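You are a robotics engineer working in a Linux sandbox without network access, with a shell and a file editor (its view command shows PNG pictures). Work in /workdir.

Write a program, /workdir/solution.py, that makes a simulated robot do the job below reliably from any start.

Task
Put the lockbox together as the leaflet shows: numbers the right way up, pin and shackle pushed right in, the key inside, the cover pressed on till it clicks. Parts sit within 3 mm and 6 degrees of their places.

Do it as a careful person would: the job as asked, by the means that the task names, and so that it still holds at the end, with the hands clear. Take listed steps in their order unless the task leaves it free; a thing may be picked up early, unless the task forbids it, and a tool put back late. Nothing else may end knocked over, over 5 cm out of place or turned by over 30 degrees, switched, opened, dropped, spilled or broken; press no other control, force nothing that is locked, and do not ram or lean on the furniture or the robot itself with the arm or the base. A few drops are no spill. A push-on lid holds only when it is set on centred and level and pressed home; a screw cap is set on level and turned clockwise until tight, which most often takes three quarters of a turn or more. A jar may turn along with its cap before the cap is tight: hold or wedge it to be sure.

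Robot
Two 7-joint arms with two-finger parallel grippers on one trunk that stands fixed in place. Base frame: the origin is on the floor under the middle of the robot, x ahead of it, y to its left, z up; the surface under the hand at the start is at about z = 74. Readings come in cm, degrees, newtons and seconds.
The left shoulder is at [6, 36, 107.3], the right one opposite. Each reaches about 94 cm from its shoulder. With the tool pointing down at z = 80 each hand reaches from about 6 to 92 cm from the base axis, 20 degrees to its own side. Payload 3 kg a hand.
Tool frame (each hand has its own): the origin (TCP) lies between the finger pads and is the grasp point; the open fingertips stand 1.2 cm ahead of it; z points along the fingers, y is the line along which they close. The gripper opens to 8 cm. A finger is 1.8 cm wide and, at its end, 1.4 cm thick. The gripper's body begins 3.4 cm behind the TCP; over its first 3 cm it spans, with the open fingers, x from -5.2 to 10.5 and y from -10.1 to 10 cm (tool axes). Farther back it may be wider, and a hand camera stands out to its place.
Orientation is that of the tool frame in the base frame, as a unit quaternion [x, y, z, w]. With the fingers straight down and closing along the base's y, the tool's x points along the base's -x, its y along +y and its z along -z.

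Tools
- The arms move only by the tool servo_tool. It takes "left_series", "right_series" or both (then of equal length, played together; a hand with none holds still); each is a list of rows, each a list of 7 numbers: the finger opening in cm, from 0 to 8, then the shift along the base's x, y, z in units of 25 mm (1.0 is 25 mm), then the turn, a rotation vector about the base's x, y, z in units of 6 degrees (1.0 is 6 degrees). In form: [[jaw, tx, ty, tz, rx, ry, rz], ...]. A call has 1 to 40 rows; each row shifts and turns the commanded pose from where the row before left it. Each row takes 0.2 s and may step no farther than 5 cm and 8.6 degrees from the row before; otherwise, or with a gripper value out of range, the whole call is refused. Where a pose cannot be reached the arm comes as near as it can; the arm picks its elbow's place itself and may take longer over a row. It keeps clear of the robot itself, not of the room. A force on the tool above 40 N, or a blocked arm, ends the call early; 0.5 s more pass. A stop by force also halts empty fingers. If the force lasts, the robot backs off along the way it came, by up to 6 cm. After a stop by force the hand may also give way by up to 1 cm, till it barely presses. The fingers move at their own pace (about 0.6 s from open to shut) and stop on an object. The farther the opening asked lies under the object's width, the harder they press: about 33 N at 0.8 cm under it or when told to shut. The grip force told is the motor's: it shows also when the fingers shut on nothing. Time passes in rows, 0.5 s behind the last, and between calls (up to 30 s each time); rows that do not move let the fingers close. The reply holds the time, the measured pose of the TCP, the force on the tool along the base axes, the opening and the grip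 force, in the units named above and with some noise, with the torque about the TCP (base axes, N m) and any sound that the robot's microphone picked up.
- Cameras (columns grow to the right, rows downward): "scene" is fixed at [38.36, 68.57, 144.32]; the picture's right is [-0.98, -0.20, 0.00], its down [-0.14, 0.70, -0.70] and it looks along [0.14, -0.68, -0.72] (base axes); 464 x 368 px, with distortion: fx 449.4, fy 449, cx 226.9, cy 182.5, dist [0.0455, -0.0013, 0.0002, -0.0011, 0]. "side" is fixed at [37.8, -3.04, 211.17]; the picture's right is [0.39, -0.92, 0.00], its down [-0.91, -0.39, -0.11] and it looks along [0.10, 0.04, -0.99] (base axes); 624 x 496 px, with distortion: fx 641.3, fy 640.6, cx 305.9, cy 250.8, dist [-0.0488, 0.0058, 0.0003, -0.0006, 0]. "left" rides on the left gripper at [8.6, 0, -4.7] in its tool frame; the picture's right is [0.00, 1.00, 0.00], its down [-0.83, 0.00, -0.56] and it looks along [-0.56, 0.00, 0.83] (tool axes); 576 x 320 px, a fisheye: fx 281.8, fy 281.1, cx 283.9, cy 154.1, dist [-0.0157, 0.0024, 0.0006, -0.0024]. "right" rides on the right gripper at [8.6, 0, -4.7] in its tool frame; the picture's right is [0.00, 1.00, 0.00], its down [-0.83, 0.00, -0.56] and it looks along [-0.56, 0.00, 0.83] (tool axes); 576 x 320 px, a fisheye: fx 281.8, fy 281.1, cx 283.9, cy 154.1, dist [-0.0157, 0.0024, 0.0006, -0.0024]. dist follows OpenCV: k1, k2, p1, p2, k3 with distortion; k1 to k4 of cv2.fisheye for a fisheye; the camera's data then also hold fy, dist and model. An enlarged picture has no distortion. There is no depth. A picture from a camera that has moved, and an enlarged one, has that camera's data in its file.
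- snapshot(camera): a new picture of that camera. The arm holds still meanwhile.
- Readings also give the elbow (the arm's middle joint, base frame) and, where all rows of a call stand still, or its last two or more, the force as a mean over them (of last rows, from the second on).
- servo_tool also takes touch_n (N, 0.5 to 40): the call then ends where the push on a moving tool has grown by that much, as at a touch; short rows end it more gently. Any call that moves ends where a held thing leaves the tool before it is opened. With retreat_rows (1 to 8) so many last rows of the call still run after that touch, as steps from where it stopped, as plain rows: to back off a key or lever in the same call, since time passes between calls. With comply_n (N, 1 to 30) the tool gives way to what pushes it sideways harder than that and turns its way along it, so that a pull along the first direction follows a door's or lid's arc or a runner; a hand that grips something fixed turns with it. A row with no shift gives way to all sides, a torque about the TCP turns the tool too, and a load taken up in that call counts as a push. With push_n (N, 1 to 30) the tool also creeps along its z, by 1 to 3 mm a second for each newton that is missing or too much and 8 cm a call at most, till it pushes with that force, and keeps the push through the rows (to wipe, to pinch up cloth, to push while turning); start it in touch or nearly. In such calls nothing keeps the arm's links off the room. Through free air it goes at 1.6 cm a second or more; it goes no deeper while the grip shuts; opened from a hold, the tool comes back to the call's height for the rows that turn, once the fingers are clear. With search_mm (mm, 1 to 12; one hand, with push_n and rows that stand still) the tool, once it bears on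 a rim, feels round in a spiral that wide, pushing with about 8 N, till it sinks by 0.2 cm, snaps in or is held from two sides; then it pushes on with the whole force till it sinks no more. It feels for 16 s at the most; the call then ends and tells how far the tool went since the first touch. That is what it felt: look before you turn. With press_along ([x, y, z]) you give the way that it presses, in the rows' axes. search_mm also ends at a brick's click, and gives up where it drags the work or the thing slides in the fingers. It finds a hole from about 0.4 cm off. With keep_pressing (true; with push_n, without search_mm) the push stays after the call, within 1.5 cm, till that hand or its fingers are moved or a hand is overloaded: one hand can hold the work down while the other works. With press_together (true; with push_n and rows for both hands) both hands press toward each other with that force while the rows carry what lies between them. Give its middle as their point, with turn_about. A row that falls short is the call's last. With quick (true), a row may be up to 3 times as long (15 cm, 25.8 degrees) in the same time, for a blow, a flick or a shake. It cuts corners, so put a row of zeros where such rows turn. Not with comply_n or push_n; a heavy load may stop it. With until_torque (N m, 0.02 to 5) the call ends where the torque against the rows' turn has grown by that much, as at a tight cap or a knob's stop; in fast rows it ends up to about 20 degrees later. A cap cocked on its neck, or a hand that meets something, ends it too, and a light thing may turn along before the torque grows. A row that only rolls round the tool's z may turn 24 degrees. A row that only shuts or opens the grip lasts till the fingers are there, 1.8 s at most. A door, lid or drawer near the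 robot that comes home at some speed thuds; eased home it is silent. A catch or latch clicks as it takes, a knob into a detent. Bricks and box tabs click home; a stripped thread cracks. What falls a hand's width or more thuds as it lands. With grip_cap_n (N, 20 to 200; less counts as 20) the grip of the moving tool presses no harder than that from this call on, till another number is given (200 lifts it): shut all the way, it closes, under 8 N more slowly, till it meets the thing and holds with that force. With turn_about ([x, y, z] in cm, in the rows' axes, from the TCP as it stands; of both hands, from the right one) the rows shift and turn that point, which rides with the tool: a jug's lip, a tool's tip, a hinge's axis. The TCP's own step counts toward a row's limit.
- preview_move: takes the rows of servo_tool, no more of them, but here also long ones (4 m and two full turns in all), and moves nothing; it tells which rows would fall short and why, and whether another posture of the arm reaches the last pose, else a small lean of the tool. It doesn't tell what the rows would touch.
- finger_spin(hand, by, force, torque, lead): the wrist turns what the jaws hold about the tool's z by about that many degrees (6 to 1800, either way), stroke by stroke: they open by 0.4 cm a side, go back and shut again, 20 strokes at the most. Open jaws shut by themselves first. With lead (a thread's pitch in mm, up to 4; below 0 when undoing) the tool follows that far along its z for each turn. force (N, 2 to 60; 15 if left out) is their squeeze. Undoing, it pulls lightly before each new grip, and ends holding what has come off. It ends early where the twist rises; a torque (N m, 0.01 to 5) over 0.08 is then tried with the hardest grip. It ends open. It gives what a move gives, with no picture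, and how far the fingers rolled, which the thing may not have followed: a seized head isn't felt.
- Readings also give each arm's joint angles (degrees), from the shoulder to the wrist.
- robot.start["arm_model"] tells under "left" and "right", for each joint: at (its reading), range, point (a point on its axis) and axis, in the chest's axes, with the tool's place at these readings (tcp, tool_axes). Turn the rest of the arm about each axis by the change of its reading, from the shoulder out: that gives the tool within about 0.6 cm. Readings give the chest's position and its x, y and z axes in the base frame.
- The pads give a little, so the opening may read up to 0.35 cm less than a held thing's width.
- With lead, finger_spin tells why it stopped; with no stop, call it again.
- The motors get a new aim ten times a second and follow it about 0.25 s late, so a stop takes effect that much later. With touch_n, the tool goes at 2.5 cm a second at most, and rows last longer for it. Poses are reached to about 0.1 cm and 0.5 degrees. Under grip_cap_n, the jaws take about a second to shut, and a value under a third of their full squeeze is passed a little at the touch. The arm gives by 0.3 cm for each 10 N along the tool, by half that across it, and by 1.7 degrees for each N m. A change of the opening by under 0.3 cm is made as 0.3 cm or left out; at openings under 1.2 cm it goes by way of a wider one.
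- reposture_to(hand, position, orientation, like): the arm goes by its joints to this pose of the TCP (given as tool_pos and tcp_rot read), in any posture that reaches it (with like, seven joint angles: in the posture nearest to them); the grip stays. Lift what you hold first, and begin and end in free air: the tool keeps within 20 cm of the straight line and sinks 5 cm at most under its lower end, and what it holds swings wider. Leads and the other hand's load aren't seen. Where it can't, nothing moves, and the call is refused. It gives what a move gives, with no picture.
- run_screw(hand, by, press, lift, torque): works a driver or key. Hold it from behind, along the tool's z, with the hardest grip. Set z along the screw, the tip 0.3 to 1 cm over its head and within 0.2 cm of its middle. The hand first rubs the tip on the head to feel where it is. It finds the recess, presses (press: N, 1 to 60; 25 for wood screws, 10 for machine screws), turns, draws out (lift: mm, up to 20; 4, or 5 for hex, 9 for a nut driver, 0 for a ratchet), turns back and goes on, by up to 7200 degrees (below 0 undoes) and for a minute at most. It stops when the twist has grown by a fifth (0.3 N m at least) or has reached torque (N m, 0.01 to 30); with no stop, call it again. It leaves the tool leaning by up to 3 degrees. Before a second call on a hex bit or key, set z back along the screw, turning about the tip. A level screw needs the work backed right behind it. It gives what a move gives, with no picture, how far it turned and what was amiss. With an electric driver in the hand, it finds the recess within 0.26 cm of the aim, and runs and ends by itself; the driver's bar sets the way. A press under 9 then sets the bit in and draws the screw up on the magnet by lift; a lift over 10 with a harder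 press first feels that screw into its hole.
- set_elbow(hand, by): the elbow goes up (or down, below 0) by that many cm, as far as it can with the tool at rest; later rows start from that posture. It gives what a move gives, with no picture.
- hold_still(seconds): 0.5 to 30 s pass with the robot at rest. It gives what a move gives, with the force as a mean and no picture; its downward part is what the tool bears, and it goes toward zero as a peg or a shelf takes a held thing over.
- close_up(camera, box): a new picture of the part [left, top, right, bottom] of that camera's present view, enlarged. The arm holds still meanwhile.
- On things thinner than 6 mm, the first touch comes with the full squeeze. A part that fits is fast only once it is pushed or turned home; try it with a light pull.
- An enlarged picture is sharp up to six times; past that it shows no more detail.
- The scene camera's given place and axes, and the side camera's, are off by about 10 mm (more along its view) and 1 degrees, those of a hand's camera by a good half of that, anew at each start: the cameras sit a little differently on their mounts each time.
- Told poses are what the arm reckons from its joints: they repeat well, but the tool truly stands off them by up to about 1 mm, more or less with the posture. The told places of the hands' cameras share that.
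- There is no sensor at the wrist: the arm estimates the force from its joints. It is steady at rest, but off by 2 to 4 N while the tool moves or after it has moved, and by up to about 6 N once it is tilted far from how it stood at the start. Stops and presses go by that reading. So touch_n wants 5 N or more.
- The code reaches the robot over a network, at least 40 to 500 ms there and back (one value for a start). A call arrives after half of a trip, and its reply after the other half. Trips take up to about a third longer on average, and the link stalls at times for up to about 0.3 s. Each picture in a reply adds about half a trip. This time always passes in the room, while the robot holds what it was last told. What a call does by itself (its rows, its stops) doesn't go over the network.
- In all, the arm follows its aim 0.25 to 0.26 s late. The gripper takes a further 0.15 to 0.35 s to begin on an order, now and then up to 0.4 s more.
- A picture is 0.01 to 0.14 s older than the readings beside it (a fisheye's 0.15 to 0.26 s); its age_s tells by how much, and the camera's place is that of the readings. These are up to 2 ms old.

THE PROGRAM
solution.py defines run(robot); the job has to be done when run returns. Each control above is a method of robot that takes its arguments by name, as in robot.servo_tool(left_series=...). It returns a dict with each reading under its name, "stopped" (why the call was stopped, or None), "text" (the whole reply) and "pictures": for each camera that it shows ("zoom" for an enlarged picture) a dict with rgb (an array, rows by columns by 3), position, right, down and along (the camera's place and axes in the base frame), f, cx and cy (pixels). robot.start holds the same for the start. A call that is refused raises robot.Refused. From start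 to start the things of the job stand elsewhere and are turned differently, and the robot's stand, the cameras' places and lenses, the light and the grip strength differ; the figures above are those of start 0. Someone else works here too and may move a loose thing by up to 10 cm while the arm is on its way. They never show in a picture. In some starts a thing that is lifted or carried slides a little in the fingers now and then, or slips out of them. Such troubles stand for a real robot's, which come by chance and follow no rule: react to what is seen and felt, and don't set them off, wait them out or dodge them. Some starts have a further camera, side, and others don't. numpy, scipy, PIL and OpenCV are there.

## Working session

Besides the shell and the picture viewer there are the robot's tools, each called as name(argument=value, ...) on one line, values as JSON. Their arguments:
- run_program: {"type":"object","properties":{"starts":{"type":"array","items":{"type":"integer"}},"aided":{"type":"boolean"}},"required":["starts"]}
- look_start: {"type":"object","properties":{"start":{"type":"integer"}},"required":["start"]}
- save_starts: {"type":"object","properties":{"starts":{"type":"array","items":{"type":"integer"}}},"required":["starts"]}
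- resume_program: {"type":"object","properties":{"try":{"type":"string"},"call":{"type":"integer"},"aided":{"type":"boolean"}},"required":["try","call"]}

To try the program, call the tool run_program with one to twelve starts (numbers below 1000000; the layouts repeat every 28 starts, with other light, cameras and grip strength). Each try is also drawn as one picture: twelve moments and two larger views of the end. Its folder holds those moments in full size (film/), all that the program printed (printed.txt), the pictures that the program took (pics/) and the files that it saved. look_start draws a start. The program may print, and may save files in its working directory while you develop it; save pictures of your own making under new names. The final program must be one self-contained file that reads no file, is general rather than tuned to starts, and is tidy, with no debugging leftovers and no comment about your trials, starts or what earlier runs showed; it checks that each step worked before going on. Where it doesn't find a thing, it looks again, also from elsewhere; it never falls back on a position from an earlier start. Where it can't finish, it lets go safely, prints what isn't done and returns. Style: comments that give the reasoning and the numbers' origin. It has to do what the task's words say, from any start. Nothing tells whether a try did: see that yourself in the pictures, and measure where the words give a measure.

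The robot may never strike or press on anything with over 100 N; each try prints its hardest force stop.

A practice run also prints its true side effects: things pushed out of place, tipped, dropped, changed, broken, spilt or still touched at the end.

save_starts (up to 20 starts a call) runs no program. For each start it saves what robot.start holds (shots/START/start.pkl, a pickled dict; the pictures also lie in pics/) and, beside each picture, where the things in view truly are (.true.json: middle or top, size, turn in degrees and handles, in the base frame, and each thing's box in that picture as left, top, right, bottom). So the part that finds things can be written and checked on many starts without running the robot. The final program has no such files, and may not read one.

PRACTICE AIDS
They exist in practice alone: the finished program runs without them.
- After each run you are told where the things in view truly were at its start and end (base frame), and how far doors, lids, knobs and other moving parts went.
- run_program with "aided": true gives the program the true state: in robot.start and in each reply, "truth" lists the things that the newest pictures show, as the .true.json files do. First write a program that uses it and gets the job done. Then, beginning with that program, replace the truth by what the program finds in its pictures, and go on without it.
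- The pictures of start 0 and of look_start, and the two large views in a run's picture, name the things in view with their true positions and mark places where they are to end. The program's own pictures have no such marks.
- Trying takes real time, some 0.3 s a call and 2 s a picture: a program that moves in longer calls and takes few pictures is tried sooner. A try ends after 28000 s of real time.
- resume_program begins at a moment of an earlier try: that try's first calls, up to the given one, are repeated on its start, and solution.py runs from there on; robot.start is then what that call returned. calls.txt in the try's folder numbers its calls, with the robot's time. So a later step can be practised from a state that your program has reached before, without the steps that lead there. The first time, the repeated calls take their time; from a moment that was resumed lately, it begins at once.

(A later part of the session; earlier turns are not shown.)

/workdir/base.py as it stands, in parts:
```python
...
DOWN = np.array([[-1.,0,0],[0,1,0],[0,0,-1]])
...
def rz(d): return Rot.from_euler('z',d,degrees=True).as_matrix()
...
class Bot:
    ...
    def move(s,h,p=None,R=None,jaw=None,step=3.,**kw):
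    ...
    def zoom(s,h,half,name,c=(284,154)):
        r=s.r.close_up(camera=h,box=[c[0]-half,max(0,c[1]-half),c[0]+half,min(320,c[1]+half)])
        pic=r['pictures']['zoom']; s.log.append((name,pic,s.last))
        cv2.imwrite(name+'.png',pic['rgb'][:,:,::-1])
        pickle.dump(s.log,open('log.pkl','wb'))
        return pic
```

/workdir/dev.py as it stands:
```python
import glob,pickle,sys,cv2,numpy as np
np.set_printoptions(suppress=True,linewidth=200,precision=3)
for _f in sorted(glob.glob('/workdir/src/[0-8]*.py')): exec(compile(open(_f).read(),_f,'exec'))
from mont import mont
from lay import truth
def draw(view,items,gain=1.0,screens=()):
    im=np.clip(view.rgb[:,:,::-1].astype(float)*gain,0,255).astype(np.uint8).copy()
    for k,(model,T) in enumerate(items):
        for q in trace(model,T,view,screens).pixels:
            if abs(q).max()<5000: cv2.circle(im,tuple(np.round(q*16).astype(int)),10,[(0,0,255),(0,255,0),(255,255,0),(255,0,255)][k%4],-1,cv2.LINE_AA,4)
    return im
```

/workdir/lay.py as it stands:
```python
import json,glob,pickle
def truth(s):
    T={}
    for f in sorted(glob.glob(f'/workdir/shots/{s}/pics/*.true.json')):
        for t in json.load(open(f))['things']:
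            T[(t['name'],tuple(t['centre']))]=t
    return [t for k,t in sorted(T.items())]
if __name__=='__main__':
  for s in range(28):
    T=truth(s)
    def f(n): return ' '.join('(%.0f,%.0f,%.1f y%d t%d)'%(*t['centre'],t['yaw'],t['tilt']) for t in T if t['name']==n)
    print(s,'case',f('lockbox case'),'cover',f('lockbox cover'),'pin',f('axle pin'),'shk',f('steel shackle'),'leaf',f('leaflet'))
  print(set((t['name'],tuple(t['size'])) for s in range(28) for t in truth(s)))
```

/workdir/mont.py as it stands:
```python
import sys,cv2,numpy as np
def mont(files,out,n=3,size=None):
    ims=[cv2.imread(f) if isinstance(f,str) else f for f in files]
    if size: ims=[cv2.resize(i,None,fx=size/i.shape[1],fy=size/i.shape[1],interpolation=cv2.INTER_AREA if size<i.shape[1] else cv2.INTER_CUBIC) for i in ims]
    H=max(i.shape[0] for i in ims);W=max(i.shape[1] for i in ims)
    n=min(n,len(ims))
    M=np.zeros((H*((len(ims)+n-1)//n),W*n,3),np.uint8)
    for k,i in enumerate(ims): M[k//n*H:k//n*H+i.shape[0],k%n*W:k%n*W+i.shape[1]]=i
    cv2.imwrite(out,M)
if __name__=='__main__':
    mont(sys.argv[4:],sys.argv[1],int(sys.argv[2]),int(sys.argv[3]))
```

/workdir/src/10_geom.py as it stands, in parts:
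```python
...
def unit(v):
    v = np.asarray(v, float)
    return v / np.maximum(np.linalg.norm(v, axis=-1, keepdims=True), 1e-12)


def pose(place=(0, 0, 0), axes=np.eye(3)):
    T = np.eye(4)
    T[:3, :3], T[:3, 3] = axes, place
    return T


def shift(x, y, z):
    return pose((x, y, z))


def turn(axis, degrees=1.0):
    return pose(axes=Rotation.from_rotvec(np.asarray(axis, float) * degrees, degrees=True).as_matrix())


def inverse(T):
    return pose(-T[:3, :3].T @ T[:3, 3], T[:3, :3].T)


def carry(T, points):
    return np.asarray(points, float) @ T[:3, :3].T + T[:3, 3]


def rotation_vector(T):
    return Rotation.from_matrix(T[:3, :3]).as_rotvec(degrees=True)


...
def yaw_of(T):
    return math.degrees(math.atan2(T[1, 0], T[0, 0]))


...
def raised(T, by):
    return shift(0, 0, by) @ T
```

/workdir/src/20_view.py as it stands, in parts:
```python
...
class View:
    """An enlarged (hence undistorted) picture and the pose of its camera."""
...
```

View /workdir/v/a.png

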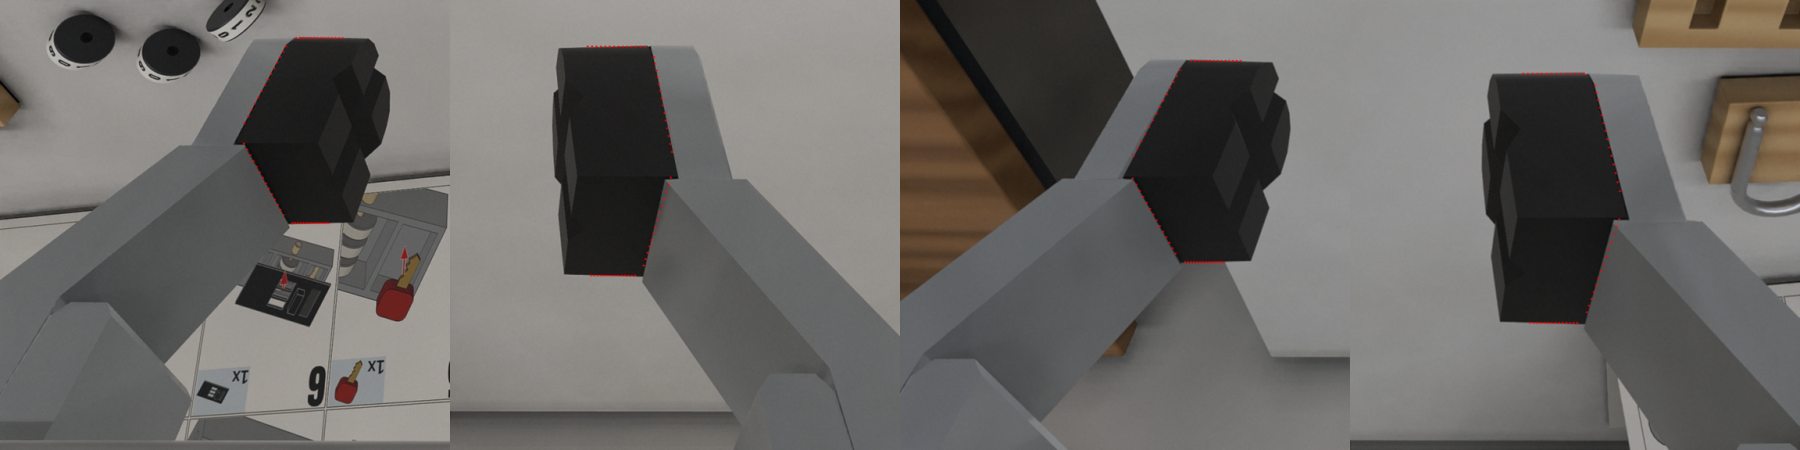

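```bash
cd /workdir; cat > exp.py <<'E'
def run(robot):
    b=Bot(robot)
    def pr(r): print({k:v for k,v in r.items() if k not in('pictures','truth','text')}); print(r['text'][:600])
    pr(robot.preview_move(right_series=[[8,2,2,-2,0,0,0],[8,0,0,0,0,0,10]]))
    pr(robot.preview_move(right_series=[[8,2,2,-2,0,0,0],[8,0,0,0,0,0,30],[8,20,0,0,0,0,0]]))
    pr(robot.preview_move(right_series=[[8,0,18,0,0,0,0]]))
    r=robot.close_up(camera='left',box=[134,0,434,260]);print(r.keys(),r['pictures']['zoom']['rgb'].shape,r['pictures']['zoom']['f'],r['pictures']['zoom']['cx'],r['pictures']['zoom']['cy'])
    for bx in ([60,0,510,260],[0,0,576,320],[200,200,370,320],[270,140,300,170],[-20,-20,100,100]):
        try:
            r=robot.close_up(camera='left',box=bx);p=r['pictures']['zoom'];print(bx,r['text'],p['rgb'].shape,p['f'],p['cx'],p['cy'])
        except robot.Refused as e: print(bx,e)
    b.move('right',[45,-5,95],rz(140)@DOWN);print(b.last['right_joint angles'],b.last['right_elbow'])
    b.move('right',[45,-5,95],rz(175)@DOWN);print(b.last['right_joint angles'],b.last['right_elbow'])
    b.move('right',[45,-5,95],rz(40)@DOWN);print(b.last['right_joint angles'],b.last['right_elbow'])
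    b.move('right',[45,-35,105],DOWN);print(b.last['right_joint angles'],b.last['right_elbow'])
    r=robot.set_elbow(hand='right',by=30);print(r['right_joint angles'],r['right_elbow'],r['clock'],r['stopped'])
    r=robot.reposture_to(hand='right',position=[45,-35,105],orientation=[0,1,0,0],like=[0,-20,0,135,0,60,0]);pr(r)
E
cat base.py exp.py > solution.py
```

```text
(no output)
```

run_program(starts=[1])

```text
start 1: the program ran to its end; ended at 20 s after 15 calls; force stops 0; side effects: none; picture: runs/008_start1/film.png
truly, at the start (base frame, cm): lockbox case middle [69.4, 14.2, 75.9], turned 99.0 degrees; number wheel middle [68.0, 2.6, 75.5], turned -168.0 degrees; number wheel middle [62.6, 4.3, 75.5], turned -151.0 degrees; number wheel middle [71.3, -17.5, 75.5], turned 58.0 degrees; axle pin middle [40.6, -11.6, 74.5], turned 48.0 degrees; steel shackle middle [76.7, -5.0, 76.2], turned -77.0 degrees; door key middle [55.1, 24.1, 74.5], turned -18.0 degrees; lockbox cover middle [52.2, 30.1, 75.6], turned 22.0 degrees; cover rest block middle [67.0, 29.0, 75.2], turned -90.0 degrees; wheel holder middle [61.0, -15.0, 74.8], turned -90.0 degrees; shackle block middle [75.5, -5.3, 74.9], turned -77.0 degrees
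truly, at the end (base frame, cm): lockbox case middle [69.4, 14.2, 75.9], turned 99.0 degrees; number wheel middle [68.0, 2.6, 75.5], turned -168.0 degrees; number wheel middle [62.6, 4.3, 75.5], turned -151.0 degrees; number wheel middle [71.3, -17.5, 75.5], turned 58.0 degrees; axle pin middle [40.6, -11.6, 74.5], turned 48.0 degrees; steel shackle middle [76.7, -5.0, 76.2], turned -77.0 degrees; door key middle [55.1, 24.1, 74.5], turned -18.0 degrees; lockbox cover middle [52.2, 30.1, 75.6], turned 22.0 degrees; cover rest block middle [67.0, 29.0, 75.2], turned -90.0 degrees; wheel holder middle [61.0, -15.0, 74.8], turned -90.0 degrees
, 576, 3) 425.7 287.5 341.5
[60, 0, 510, 260] 0.83 times; it has an f, cx and cy of its own (576, 576, 3) 233.0 285.2 325.1
[0, 0, 576, 320] 0.48 times; it has an f, cx and cy of its own (576, 576, 3) 134.3 287.8 287.8
[200, 200, 370, 320] 2.85 times; it has an f, cx and cy of its own (576, 576, 3) 803.7 283.6 -60.4
[270, 140, 300, 170] 7.63 times; it has an f, cx and cy of its own (576, 576, 3) 2148.8 279.2 280.7
[-20, -20, 100, 100] -20 is not a number from 0 to 576
right to [45. -5. 95.] err [ 0.06 -0.08 -0.1 ] F [1.3, -0.6, -0.7] w 8.0 None
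[26.6, 1.8, 11.7, 136.3, -0.5, 42.0, -101.3] [13.3, -30.41, 138.59]
right to [45. -5. 95.] err [-0.05 -0.02 -0.09] F [0.8, -1.2, -1.2] w 8.0 None
[25.9, 1.7, 12.6, 136.4, -0.5, 42.0, -135.9] [13.3, -30.48, 138.61]
right to [45. -5. 95.] err [-0.05 -0.03 -0.05] F [1.6, -0.2, -2.9] w 8.0 None
[27.1, 1.6, 11.3, 136.4, -0.5, 41.9, -1.0] [13.19, -30.5, 138.7]
right to [ 45. -35. 105.] err [-0.04 -0.11 -0.05] F [-0.3, -0.3, -0.3] w 8.0 None
[8.5, -26.8, -7.1, 149.1, -3.4, 57.3, 4.1] [-0.7, -38.0, 139.2]
[8.6, -26.8, -7.0, 149.0, -3.5, 57.3, 4.2] [-0.7, -38.0, 139.2] 18.2 None
{'stopped': None, 'clock': 19.8, 'left_tool_pos': [60.96, 31.79, 103.54], 'left_tcp_rot': [0.002, 1.0, 0.001, 0.001], 'left_force': [0.0, 0.0, 0.9], 'left_wrist_torque': [0.11, 0.14, -0.01], 'left_width': 8.0, 'left_finger_force': 0.0, 'left_joint angles': [5.5, 2.6, -1.2, 120.8, -0.1, 56.5, 4.3], 'left_elbow': [15.71, 35.2, 138.49], 'right_tool_pos': [45.0, -34.95, 104.98], 'right_tcp_rot': [-0.001, 1.0, -0.002, 0.001], 'right_force': [0.5, 1.0, -0.3], 'right_wrist_torque': [-0.11, -0.06, -0.14], 'right_width': 8.0, 'right_finger_force': 0.1, 'right_joint angles': [-12.6, -27.1, 13.6, 148.7, 7.1, 57.9, -4.3], 'right_elbow': [-0.69, -32.5, 139.09], 'chest position': [0.02, -0.01, 107.3], 'chest axes': [[1.0, 0.0, -0.0001], [0.0, 1.0, 0.0], [0.0001, 0.0, 1.0]]}
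clock: 19.8
left_tool_pos: [60.96, 31.79, 103.54]
left_tcp_rot: [0.002, 1.0, 0.001, 0.001]
left_force: [0.0, 0.0, 0.9]
left_wrist_torque: [0.11, 0.14, -0.01]
left_width: 8.0
left_finger_force: 0.0
left_joint angles: [5.5, 2.6, -1.2, 120.8, -0.1, 56.5, 4.3]
left_elbow: [15.71, 35.2, 138.49]
right_tool_pos: [45.0, -34.95, 104.98]
right_tcp_rot: [-0.001, 1.0, -0.002, 0.001]
right_force: [0.5, 1.0, -0.3]
right_wrist_torque: [-0.11, -0.06, -0.14]
right_width: 8.0
right_finger_force: 0.1
right_joint angles: [-12.6, -27.1, 13.6, 148.7, 7.1, 57.9, -4.3]
right_elbow: [-0.69, -32.5, 139.09]
chest positi
```

```bash
cd /workdir; cut -c1-700 runs/007_start1/printed.txt | head -40 | grep -v "^left_\|^right_\|^chest"
```

```text
cut: runs/007_start1/printed.txt: No such file or directory
```

```bash
cd /workdir; cut -c1-900 runs/008_start1/printed.txt | head -9
```

```text
{'stopped': None, 'every row is in reach': ''}
every row is in reach
{'stopped': None, 'right hand would fall short': 'row 3 (row 3: the arm is stretched; short by 30.6 cm and 0.0 degrees; no clear posture reaches the last pose from here)'}
right hand would fall short: row 3 (row 3: the arm is stretched; short by 30.6 cm and 0.0 degrees; no clear posture reaches the last pose from here)
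{'stopped': None, 'right hand would fall short': 'row 1 (row 1: the arm would meet the other arm; short by 16.3 cm and 0.0 degrees; no clear posture reaches the last pose from here)'}
right hand would fall short: row 1 (row 1: the arm would meet the other arm; short by 16.3 cm and 0.0 degrees; no clear posture reaches the last pose from here)
dict_keys(['stopped', 'text', '1.51 times; it has an f, cx and cy of its own', 'pictures']) (576, 576, 3) 425.7 287.5 341.5
[60, 0, 510, 260] 0.83 times; it has an f, cx and cy of its own (576, 576, 3) 233.0 285.2 325.1
[0, 0, 576, 320] 0.48 times; it has an f, cx and cy of its own (576, 576, 3) 134.3 287.8 287.8
```

```bash
cd /workdir; cat > src/40_arm.py <<'E'


# ---------------------------------------------------------------------------
# One arm and its camera
# ---------------------------------------------------------------------------

DOWN = turn(Y, 180)  # fingers down, closing along the base's y, camera on the robot's side
# The camera in the tool's frame, as the robot tells it; it truly sits some millimetres off.
MOUNT = shift(8.58, 0, -4.765) @ turn(Y, -34.2) @ turn(Z, 90)
TIP = 1.2  # the fingertips stand this far ahead of the TCP
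ROW_CM, ROW_DEGREES, MOST_ROWS = 2.5, 6.0, 40  # units and length of a servo_tool call


class Trouble(Exception):
    """A step did not go as it should."""


def hand_pose(place, yaw, pitch=0.0):
    """Fingers down, turned by yaw; a positive pitch leans the wrist away from the camera's side."""
    return pose(place) @ turn(Z, yaw) @ turn(Y, pitch) @ DOWN


def lean_and_yaw(T):
    """Splits a tool's orientation into a lean from the vertical and a turn about it."""
    axis = np.cross(-Z, T[:3, 2])
    lean = unit(axis) * math.degrees(math.atan2(np.linalg.norm(axis), -T[2, 2]))
    return lean, yaw_of(turn(lean, -1) @ T @ DOWN)


class Arm:
    def __init__(self, robot, name):
        self.robot, self.name = robot, name
        self.side = 1 if name == "left" else -1
        start = robot.start
        self.shoulder = np.add(start["chest position"], start["arm_model"][name]["point"][0])
        self.lens = start["pictures"][name]
        self.correction = np.eye(4)  # from the camera's told pose to its true one
        # The camera's told pose has more digits than the tool's, so it is the one that counts,
        # and the tool's readings are set off to agree with it.
        self.offset = np.zeros(3)
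        self.read(start)
        self.offset = (View(self.lens).camera @ inverse(MOUNT))[:3, 3] - self.T[:3, 3]
        self.read(start)
        self.jaw = float(np.clip(self.width, 0, 8))

    def read(self, reply):
        mine = {key[len(self.name) + 1:]: v for key, v in reply.items() if key.startswith(self.name + "_")}
        self.T = pose(mine["tool_pos"] + self.offset, Rotation.from_quat(mine["tcp_rot"]).as_matrix())
        self.width, self.force = mine["width"], np.array(mine["force"])
        self.reply = reply

    # --- moving

    def wind(self, T):
        """About where the last joint stands at a pose; it goes from -119 to 209 on this scale."""
        x, y = T[:2, 3] - self.shoulder[:2]
        return (self.side * (math.degrees(math.atan2(y, x)) - lean_and_yaw(T)[1]) + 135) % 360 - 135

    def stretch(self, T):
        """Distance from the shoulder to the wrist, which lies 21 cm behind the TCP and 8.8 cm aside."""
        flange = T[:3, 3] - 21 * T[:3, 2] - self.shoulder
        return np.linalg.norm(flange - 8.8 * unit(flange - T[:3, 2] * (flange @ T[:3, 2])))

    def comfortable(self, T):
        # Upper arm and forearm are 71.9 cm long together.
        return -107 < self.wind(T) < 197 and 24 < self.stretch(T) < 70.5

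    def path(self, A, B, step):
        """Poses along the straight way from A to B, turning the way that the last joint allows."""
        (lean_a, yaw_a), (lean_b, yaw_b) = lean_and_yaw(A), lean_and_yaw(B)
        rough = self.side * (self.wind(A) - self.wind(B))
        spin = (yaw_b - yaw_a - rough + 180) % 360 - 180 + rough
        count = max(1, math.ceil(gap(A, B)[0] / step),
                    math.ceil((abs(spin) + np.linalg.norm(lean_b - lean_a)) / min(8.0, 4 * step)))
        return [pose(A[:3, 3] + s * (B[:3, 3] - A[:3, 3])) @ turn(lean_a + s * (lean_b - lean_a))
                @ turn(Z, yaw_a + s * spin) @ DOWN for s in np.arange(1, count + 1) / count]

    def through(self, goals, step):
        poses = [self.T]
        for goal in goals:
            poses += self.path(poses[-1], goal, step)
        return poses

    def rows(self, poses):
        return [[self.jaw, *((B[:3, 3] - A[:3, 3]) / ROW_CM).tolist(),
                 *(rotation_vector(B @ inverse(A)) / ROW_DEGREES).tolist()]
                for A, B in zip(poses, poses[1:])]

    def reaches(self, *goals):
        """Whether the robot expects to get through these poses, the other arm standing as it does."""
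        poses = self.through(goals, 4.0)
        poses = poses[:-1:math.ceil(len(poses) / (MOST_ROWS - 1))] + poses[-1:]
        try:
            return "fall short" not in self.robot.preview_move(**{self.name + "_series": self.rows(poses)})["text"]
        except self.robot.Refused:
            return False

    def send(self, rows, **options):
        """Runs the rows and tells why they were stopped, if they were."""
        for first in range(0, len(rows), MOST_ROWS):
            series = {self.name + "_series": rows[first:first + MOST_ROWS]}
            self.read(self.robot.servo_tool(**series, **options))
            if self.reply["stopped"]:
                break
        return self.reply["stopped"]

    def move(self, *goals, step=4.0, **options):
        # The still row at the end lets the arm catch up before it is read.
        return self.send(self.rows(self.through(goals, step) + [goals[-1]]), **options)

    def set_jaw(self, width, **options):
        self.jaw = float(width)
        self.send(self.rows([self.T] * 3), **options)

    # --- looking

    def look(self, points):
        """An enlarged picture that shows these points, as far as the camera sees them."""
        seen = carry(inverse(self.T @ MOUNT @ self.correction), points)
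        off_axis = np.arctan2(np.linalg.norm(seen[:, :2], axis=1), seen[:, 2])
        pixels = unit(seen[:, :2]) * off_axis[:, None] * self.lens["f"] + (self.lens["cx"], self.lens["cy"])
        size = np.array(self.lens["rgb"].shape[1::-1])
        # An enlargement is sharp up to six times, so a smaller box gains nothing.
        half = np.clip(np.ptp(pixels, axis=0) / 2, size[0] / 12, 170)
        half = np.minimum(half, size / 2)
        middle = np.clip((pixels.min(0) + pixels.max(0)) / 2, half, size - half)
        return self.look_in(np.r_[middle - half, middle + half])

    def look_in(self, box):
        reply = self.robot.close_up(camera=self.name, box=[int(v) for v in box])
        view = View(reply["pictures"]["zoom"], self.correction)
        view.tool = view.camera @ inverse(MOUNT @ self.correction)
        self.T = view.tool
        return view

    def aimed(self, target, distance, yaw, pitch=0.0):
        """The tool's pose that has the target in the middle of the picture."""
        T = hand_pose((0, 0, 0), yaw, pitch)
        return pose(target - carry(T @ MOUNT, Z * distance)) @ T
E
cat > build.sh <<'E'
#!/bin/bash
# usage: build.sh [extra files appended]
cd /workdir; cat src/[0-8]*.py "$@" > solution.py; python3 -m py_compile solution.py && wc -l solution.py
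E
chmod +x build.sh
cat > exp.py <<'E'

import pickle
def corners(T,h): return carry(T,[(x,y,z) for x in(-h[0],h[0]) for y in(-h[1],h[1]) for z in(-h[2],h[2])])
def run(robot):
    arms={n:Arm(robot,n) for n in('left','right')}
    log=[];seen={}
    orig=robot.close_up
    def note(name,arm,view):
        log.append((name,dict(rgb=cv2.imencode('.png',view.rgb)[1],f=view.f,cx=view.centre[0],cy=view.centre[1],position=view.camera[:3,3],right=view.camera[:3,0],down=view.camera[:3,1],along=view.camera[:3,2]),arm.width,arm.name))
    def upd(r):
        for t in r.get('truth',[]): seen[(t['name'],tuple(t['centre']))]=t
    upd(robot.start)
    def rest(a): a.move(hand_pose((32,46*a.side,104),0))
    for a in arms.values(): rest(a)
    for a in arms.values():
        for w in (8,2.5):
            a.set_jaw(w)
            for s in (-1,1):
                note('finger',a,a.look(corners(a.T@shift(0,s*(w/2+.6),0),(1.2,1.2,1.6))))
        a.set_jaw(8)
        ys=(30,0) if a.side>0 else (-30,-2)
        for y in ys:
            for x,pitch in((34,-20),(36,30),(58,15)):
                T=hand_pose((0,0,0),0,pitch);T=pose(np.array([x,y,112])-(T@MOUNT)[:3,3])@T
                st=a.move(T);e=gap(a.T,T)
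                if st or e[0]>.3: print('survey',a.name,x,y,st,e,a.reply['text'][-300:])
                note('survey',a,a.look_in([124,0,444,300]))
                upd(robot.snapshot(camera=a.name))
        rest(a)
    print([ (t['centre'],t['yaw']) for t in seen.values() if t['name']=='leaflet'])
    for t in sorted(seen.values(),key=lambda t:-t['centre'][1]):
        if t['name'] not in('lockbox case','number wheel','axle pin','steel shackle','door key','lockbox cover'): continue
        C=np.array(t['centre']);a=arms['left' if C[1]>2 else 'right'];b=arms['right' if C[1]>2 else 'left']
        if b.T[1,3]*b.side<45: b.move(raised(b.T,4));rest(b)
        big=t['name'] in('lockbox case','lockbox cover')
        az=math.degrees(math.atan2(C[1]-a.shoulder[1],C[0]-6))
        r=max(t['size'])/2+2
        for dy,p in ((0,0),(55,0),(-55,0))+(((0,20),(90*-a.side,10)) if t['name']=='lockbox case' else ()):
            T=a.aimed(C,24 if big else 20,az+dy,p)
            if not a.comfortable(T): continue
            st=a.move(T)
            if st or gap(a.T,T)[0]>.3: print(t['name'],st,gap(a.T,T),a.reply['text'][-300:])
            note(t['name'],a,a.look(corners(pose(C),(r,r,2))))
    pickle.dump((log,list(seen.values())),open('log.pkl','wb'))
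E
./build.sh exp.py
```

```text
482 solution.py
```

run_program(starts=[0,1], aided=true)

```text
start 0: the program ran to its end; ended at 136 s after 108 calls; force stops 0; side effects: none; picture: runs/009_start0/film.png
truly, at the start (base frame, cm): lockbox case middle [60.7, 0.2, 75.9], turned 89.0 degrees; number wheel middle [49.8, -18.0, 75.5], turned -166.0 degrees; number wheel middle [44.5, -7.4, 75.5], turned -142.0 degrees; number wheel middle [57.9, 15.0, 75.5], turned -71.0 degrees; axle pin middle [59.7, -18.5, 75.5], turned -91.0 degrees; steel shackle middle [76.9, -18.9, 76.2], turned -68.0 degrees; door key middle [45.2, 4.3, 74.5], turned 174.0 degrees; lockbox cover middle [53.1, 33.0, 76.2], turned -178.0 degrees; cover rest block middle [54.1, 27.2, 75.2], turned -91.0 degrees; leaflet middle [85.3, 12.0, 87.3], turned -89.0 degrees; wheel holder middle [62.6, -14.4, 74.8], turned -91.0 degrees; shackle block middle [75.6, -19.4, 74.9], turned -68.0 degrees
truly, at the end (base frame, cm): lockbox case middle [60.7, 0.2, 75.9], turned 89.0 degrees; number wheel middle [49.8, -18.0, 75.5], turned -166.0 degrees; number wheel middle [44.5, -7.4, 75.5], turned -142.0 degrees; number wheel middle [57.9, 15.0, 75.5], turned -71.0 degrees; axle pin middle [59.7, -18.5, 75.5], turned -91.0 degrees; steel shackle middle [76.9, -18.9, 76.2], turned -68.0 degrees; door key middle [45.2, 4.3, 74.5], turned 174.0 degrees; lockbox cover middle [53.1, 33.0, 76.2], turned -178.0 degrees; shackle block middle [75.6, -19.4, 74.9], turned -68.0 degrees; wheel holder middle [62.6, -14.4, 74.8], turned -91.0 degrees; leaflet middle [85.3, 12.0, 87.3], turned -89.0 degrees; cover rest block middle [54.1, 27.2, 75.2], turned -91.0 degrees
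[([85.3, 12.0, 87.3], -89.0)]

start 1: the program ran to its end; ended at 155 s after 108 calls; force stops 0; side effects: none; picture: runs/009_start1/film.png
truly, at the start (base frame, cm): lockbox case middle [69.4, 14.2, 75.9], turned 99.0 degrees; number wheel middle [68.0, 2.6, 75.5], turned -168.0 degrees; number wheel middle [62.6, 4.3, 75.5], turned -151.0 degrees; number wheel middle [71.3, -17.5, 75.5], turned 58.0 degrees; axle pin middle [40.6, -11.6, 74.5], turned 48.0 degrees; steel shackle middle [76.7, -5.0, 76.2], turned -77.0 degrees; door key middle [55.1, 24.1, 74.5], turned -18.0 degrees; lockbox cover middle [52.2, 30.1, 75.6], turned 22.0 degrees; cover rest block middle [67.0, 29.0, 75.2], turned -90.0 degrees; wheel holder middle [61.0, -15.0, 74.8], turned -90.0 degrees; shackle block middle [75.5, -5.3, 74.9], turned -77.0 degrees
truly, at the end (base frame, cm): lockbox case middle [69.4, 14.2, 75.9], turned 99.0 degrees; number wheel middle [68.0, 2.6, 75.5], turned -168.0 degrees; number wheel middle [62.6, 4.3, 75.5], turned -151.0 degrees; number wheel middle [71.3, -17.5, 75.5], turned 58.0 degrees; axle pin middle [40.6, -11.6, 74.5], turned 48.0 degrees; steel shackle middle [76.7, -5.0, 76.2], turned -77.0 degrees; door key middle [55.1, 24.1, 74.5], turned -18.0 degrees; lockbox cover middle [52.2, 30.1, 75.6], turned 22.0 degrees; wheel holder middle [61.0, -15.0, 74.8], turned -90.0 degrees; shackle block middle [75.5, -5.3, 74.9], turned -77.0 degrees; leaflet middle [94.5, 8.2, 87.3], turned -91.0 degrees
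[([94.5, 8.2, 87.3], -91.0)]
```

```bash
cd /workdir; cat >> dev.py <<'E'
def load(run):
    log,things=pickle.load(open(f'/workdir/runs/{run}/log.pkl','rb'))
    out=[]
    for n,p,w,h in log:
        p=dict(p);p['rgb']=cv2.imdecode(p['rgb'],1);out.append((n,p,w,h))
    return out,things
E
python3 -c "
from dev import *
log,th=load('009_start1')
mont([p['rgb'][:,:,::-1] for n,p,w,h in log if n=='survey'],'v/a.png',6,320)"
```

```text
(no output)
```

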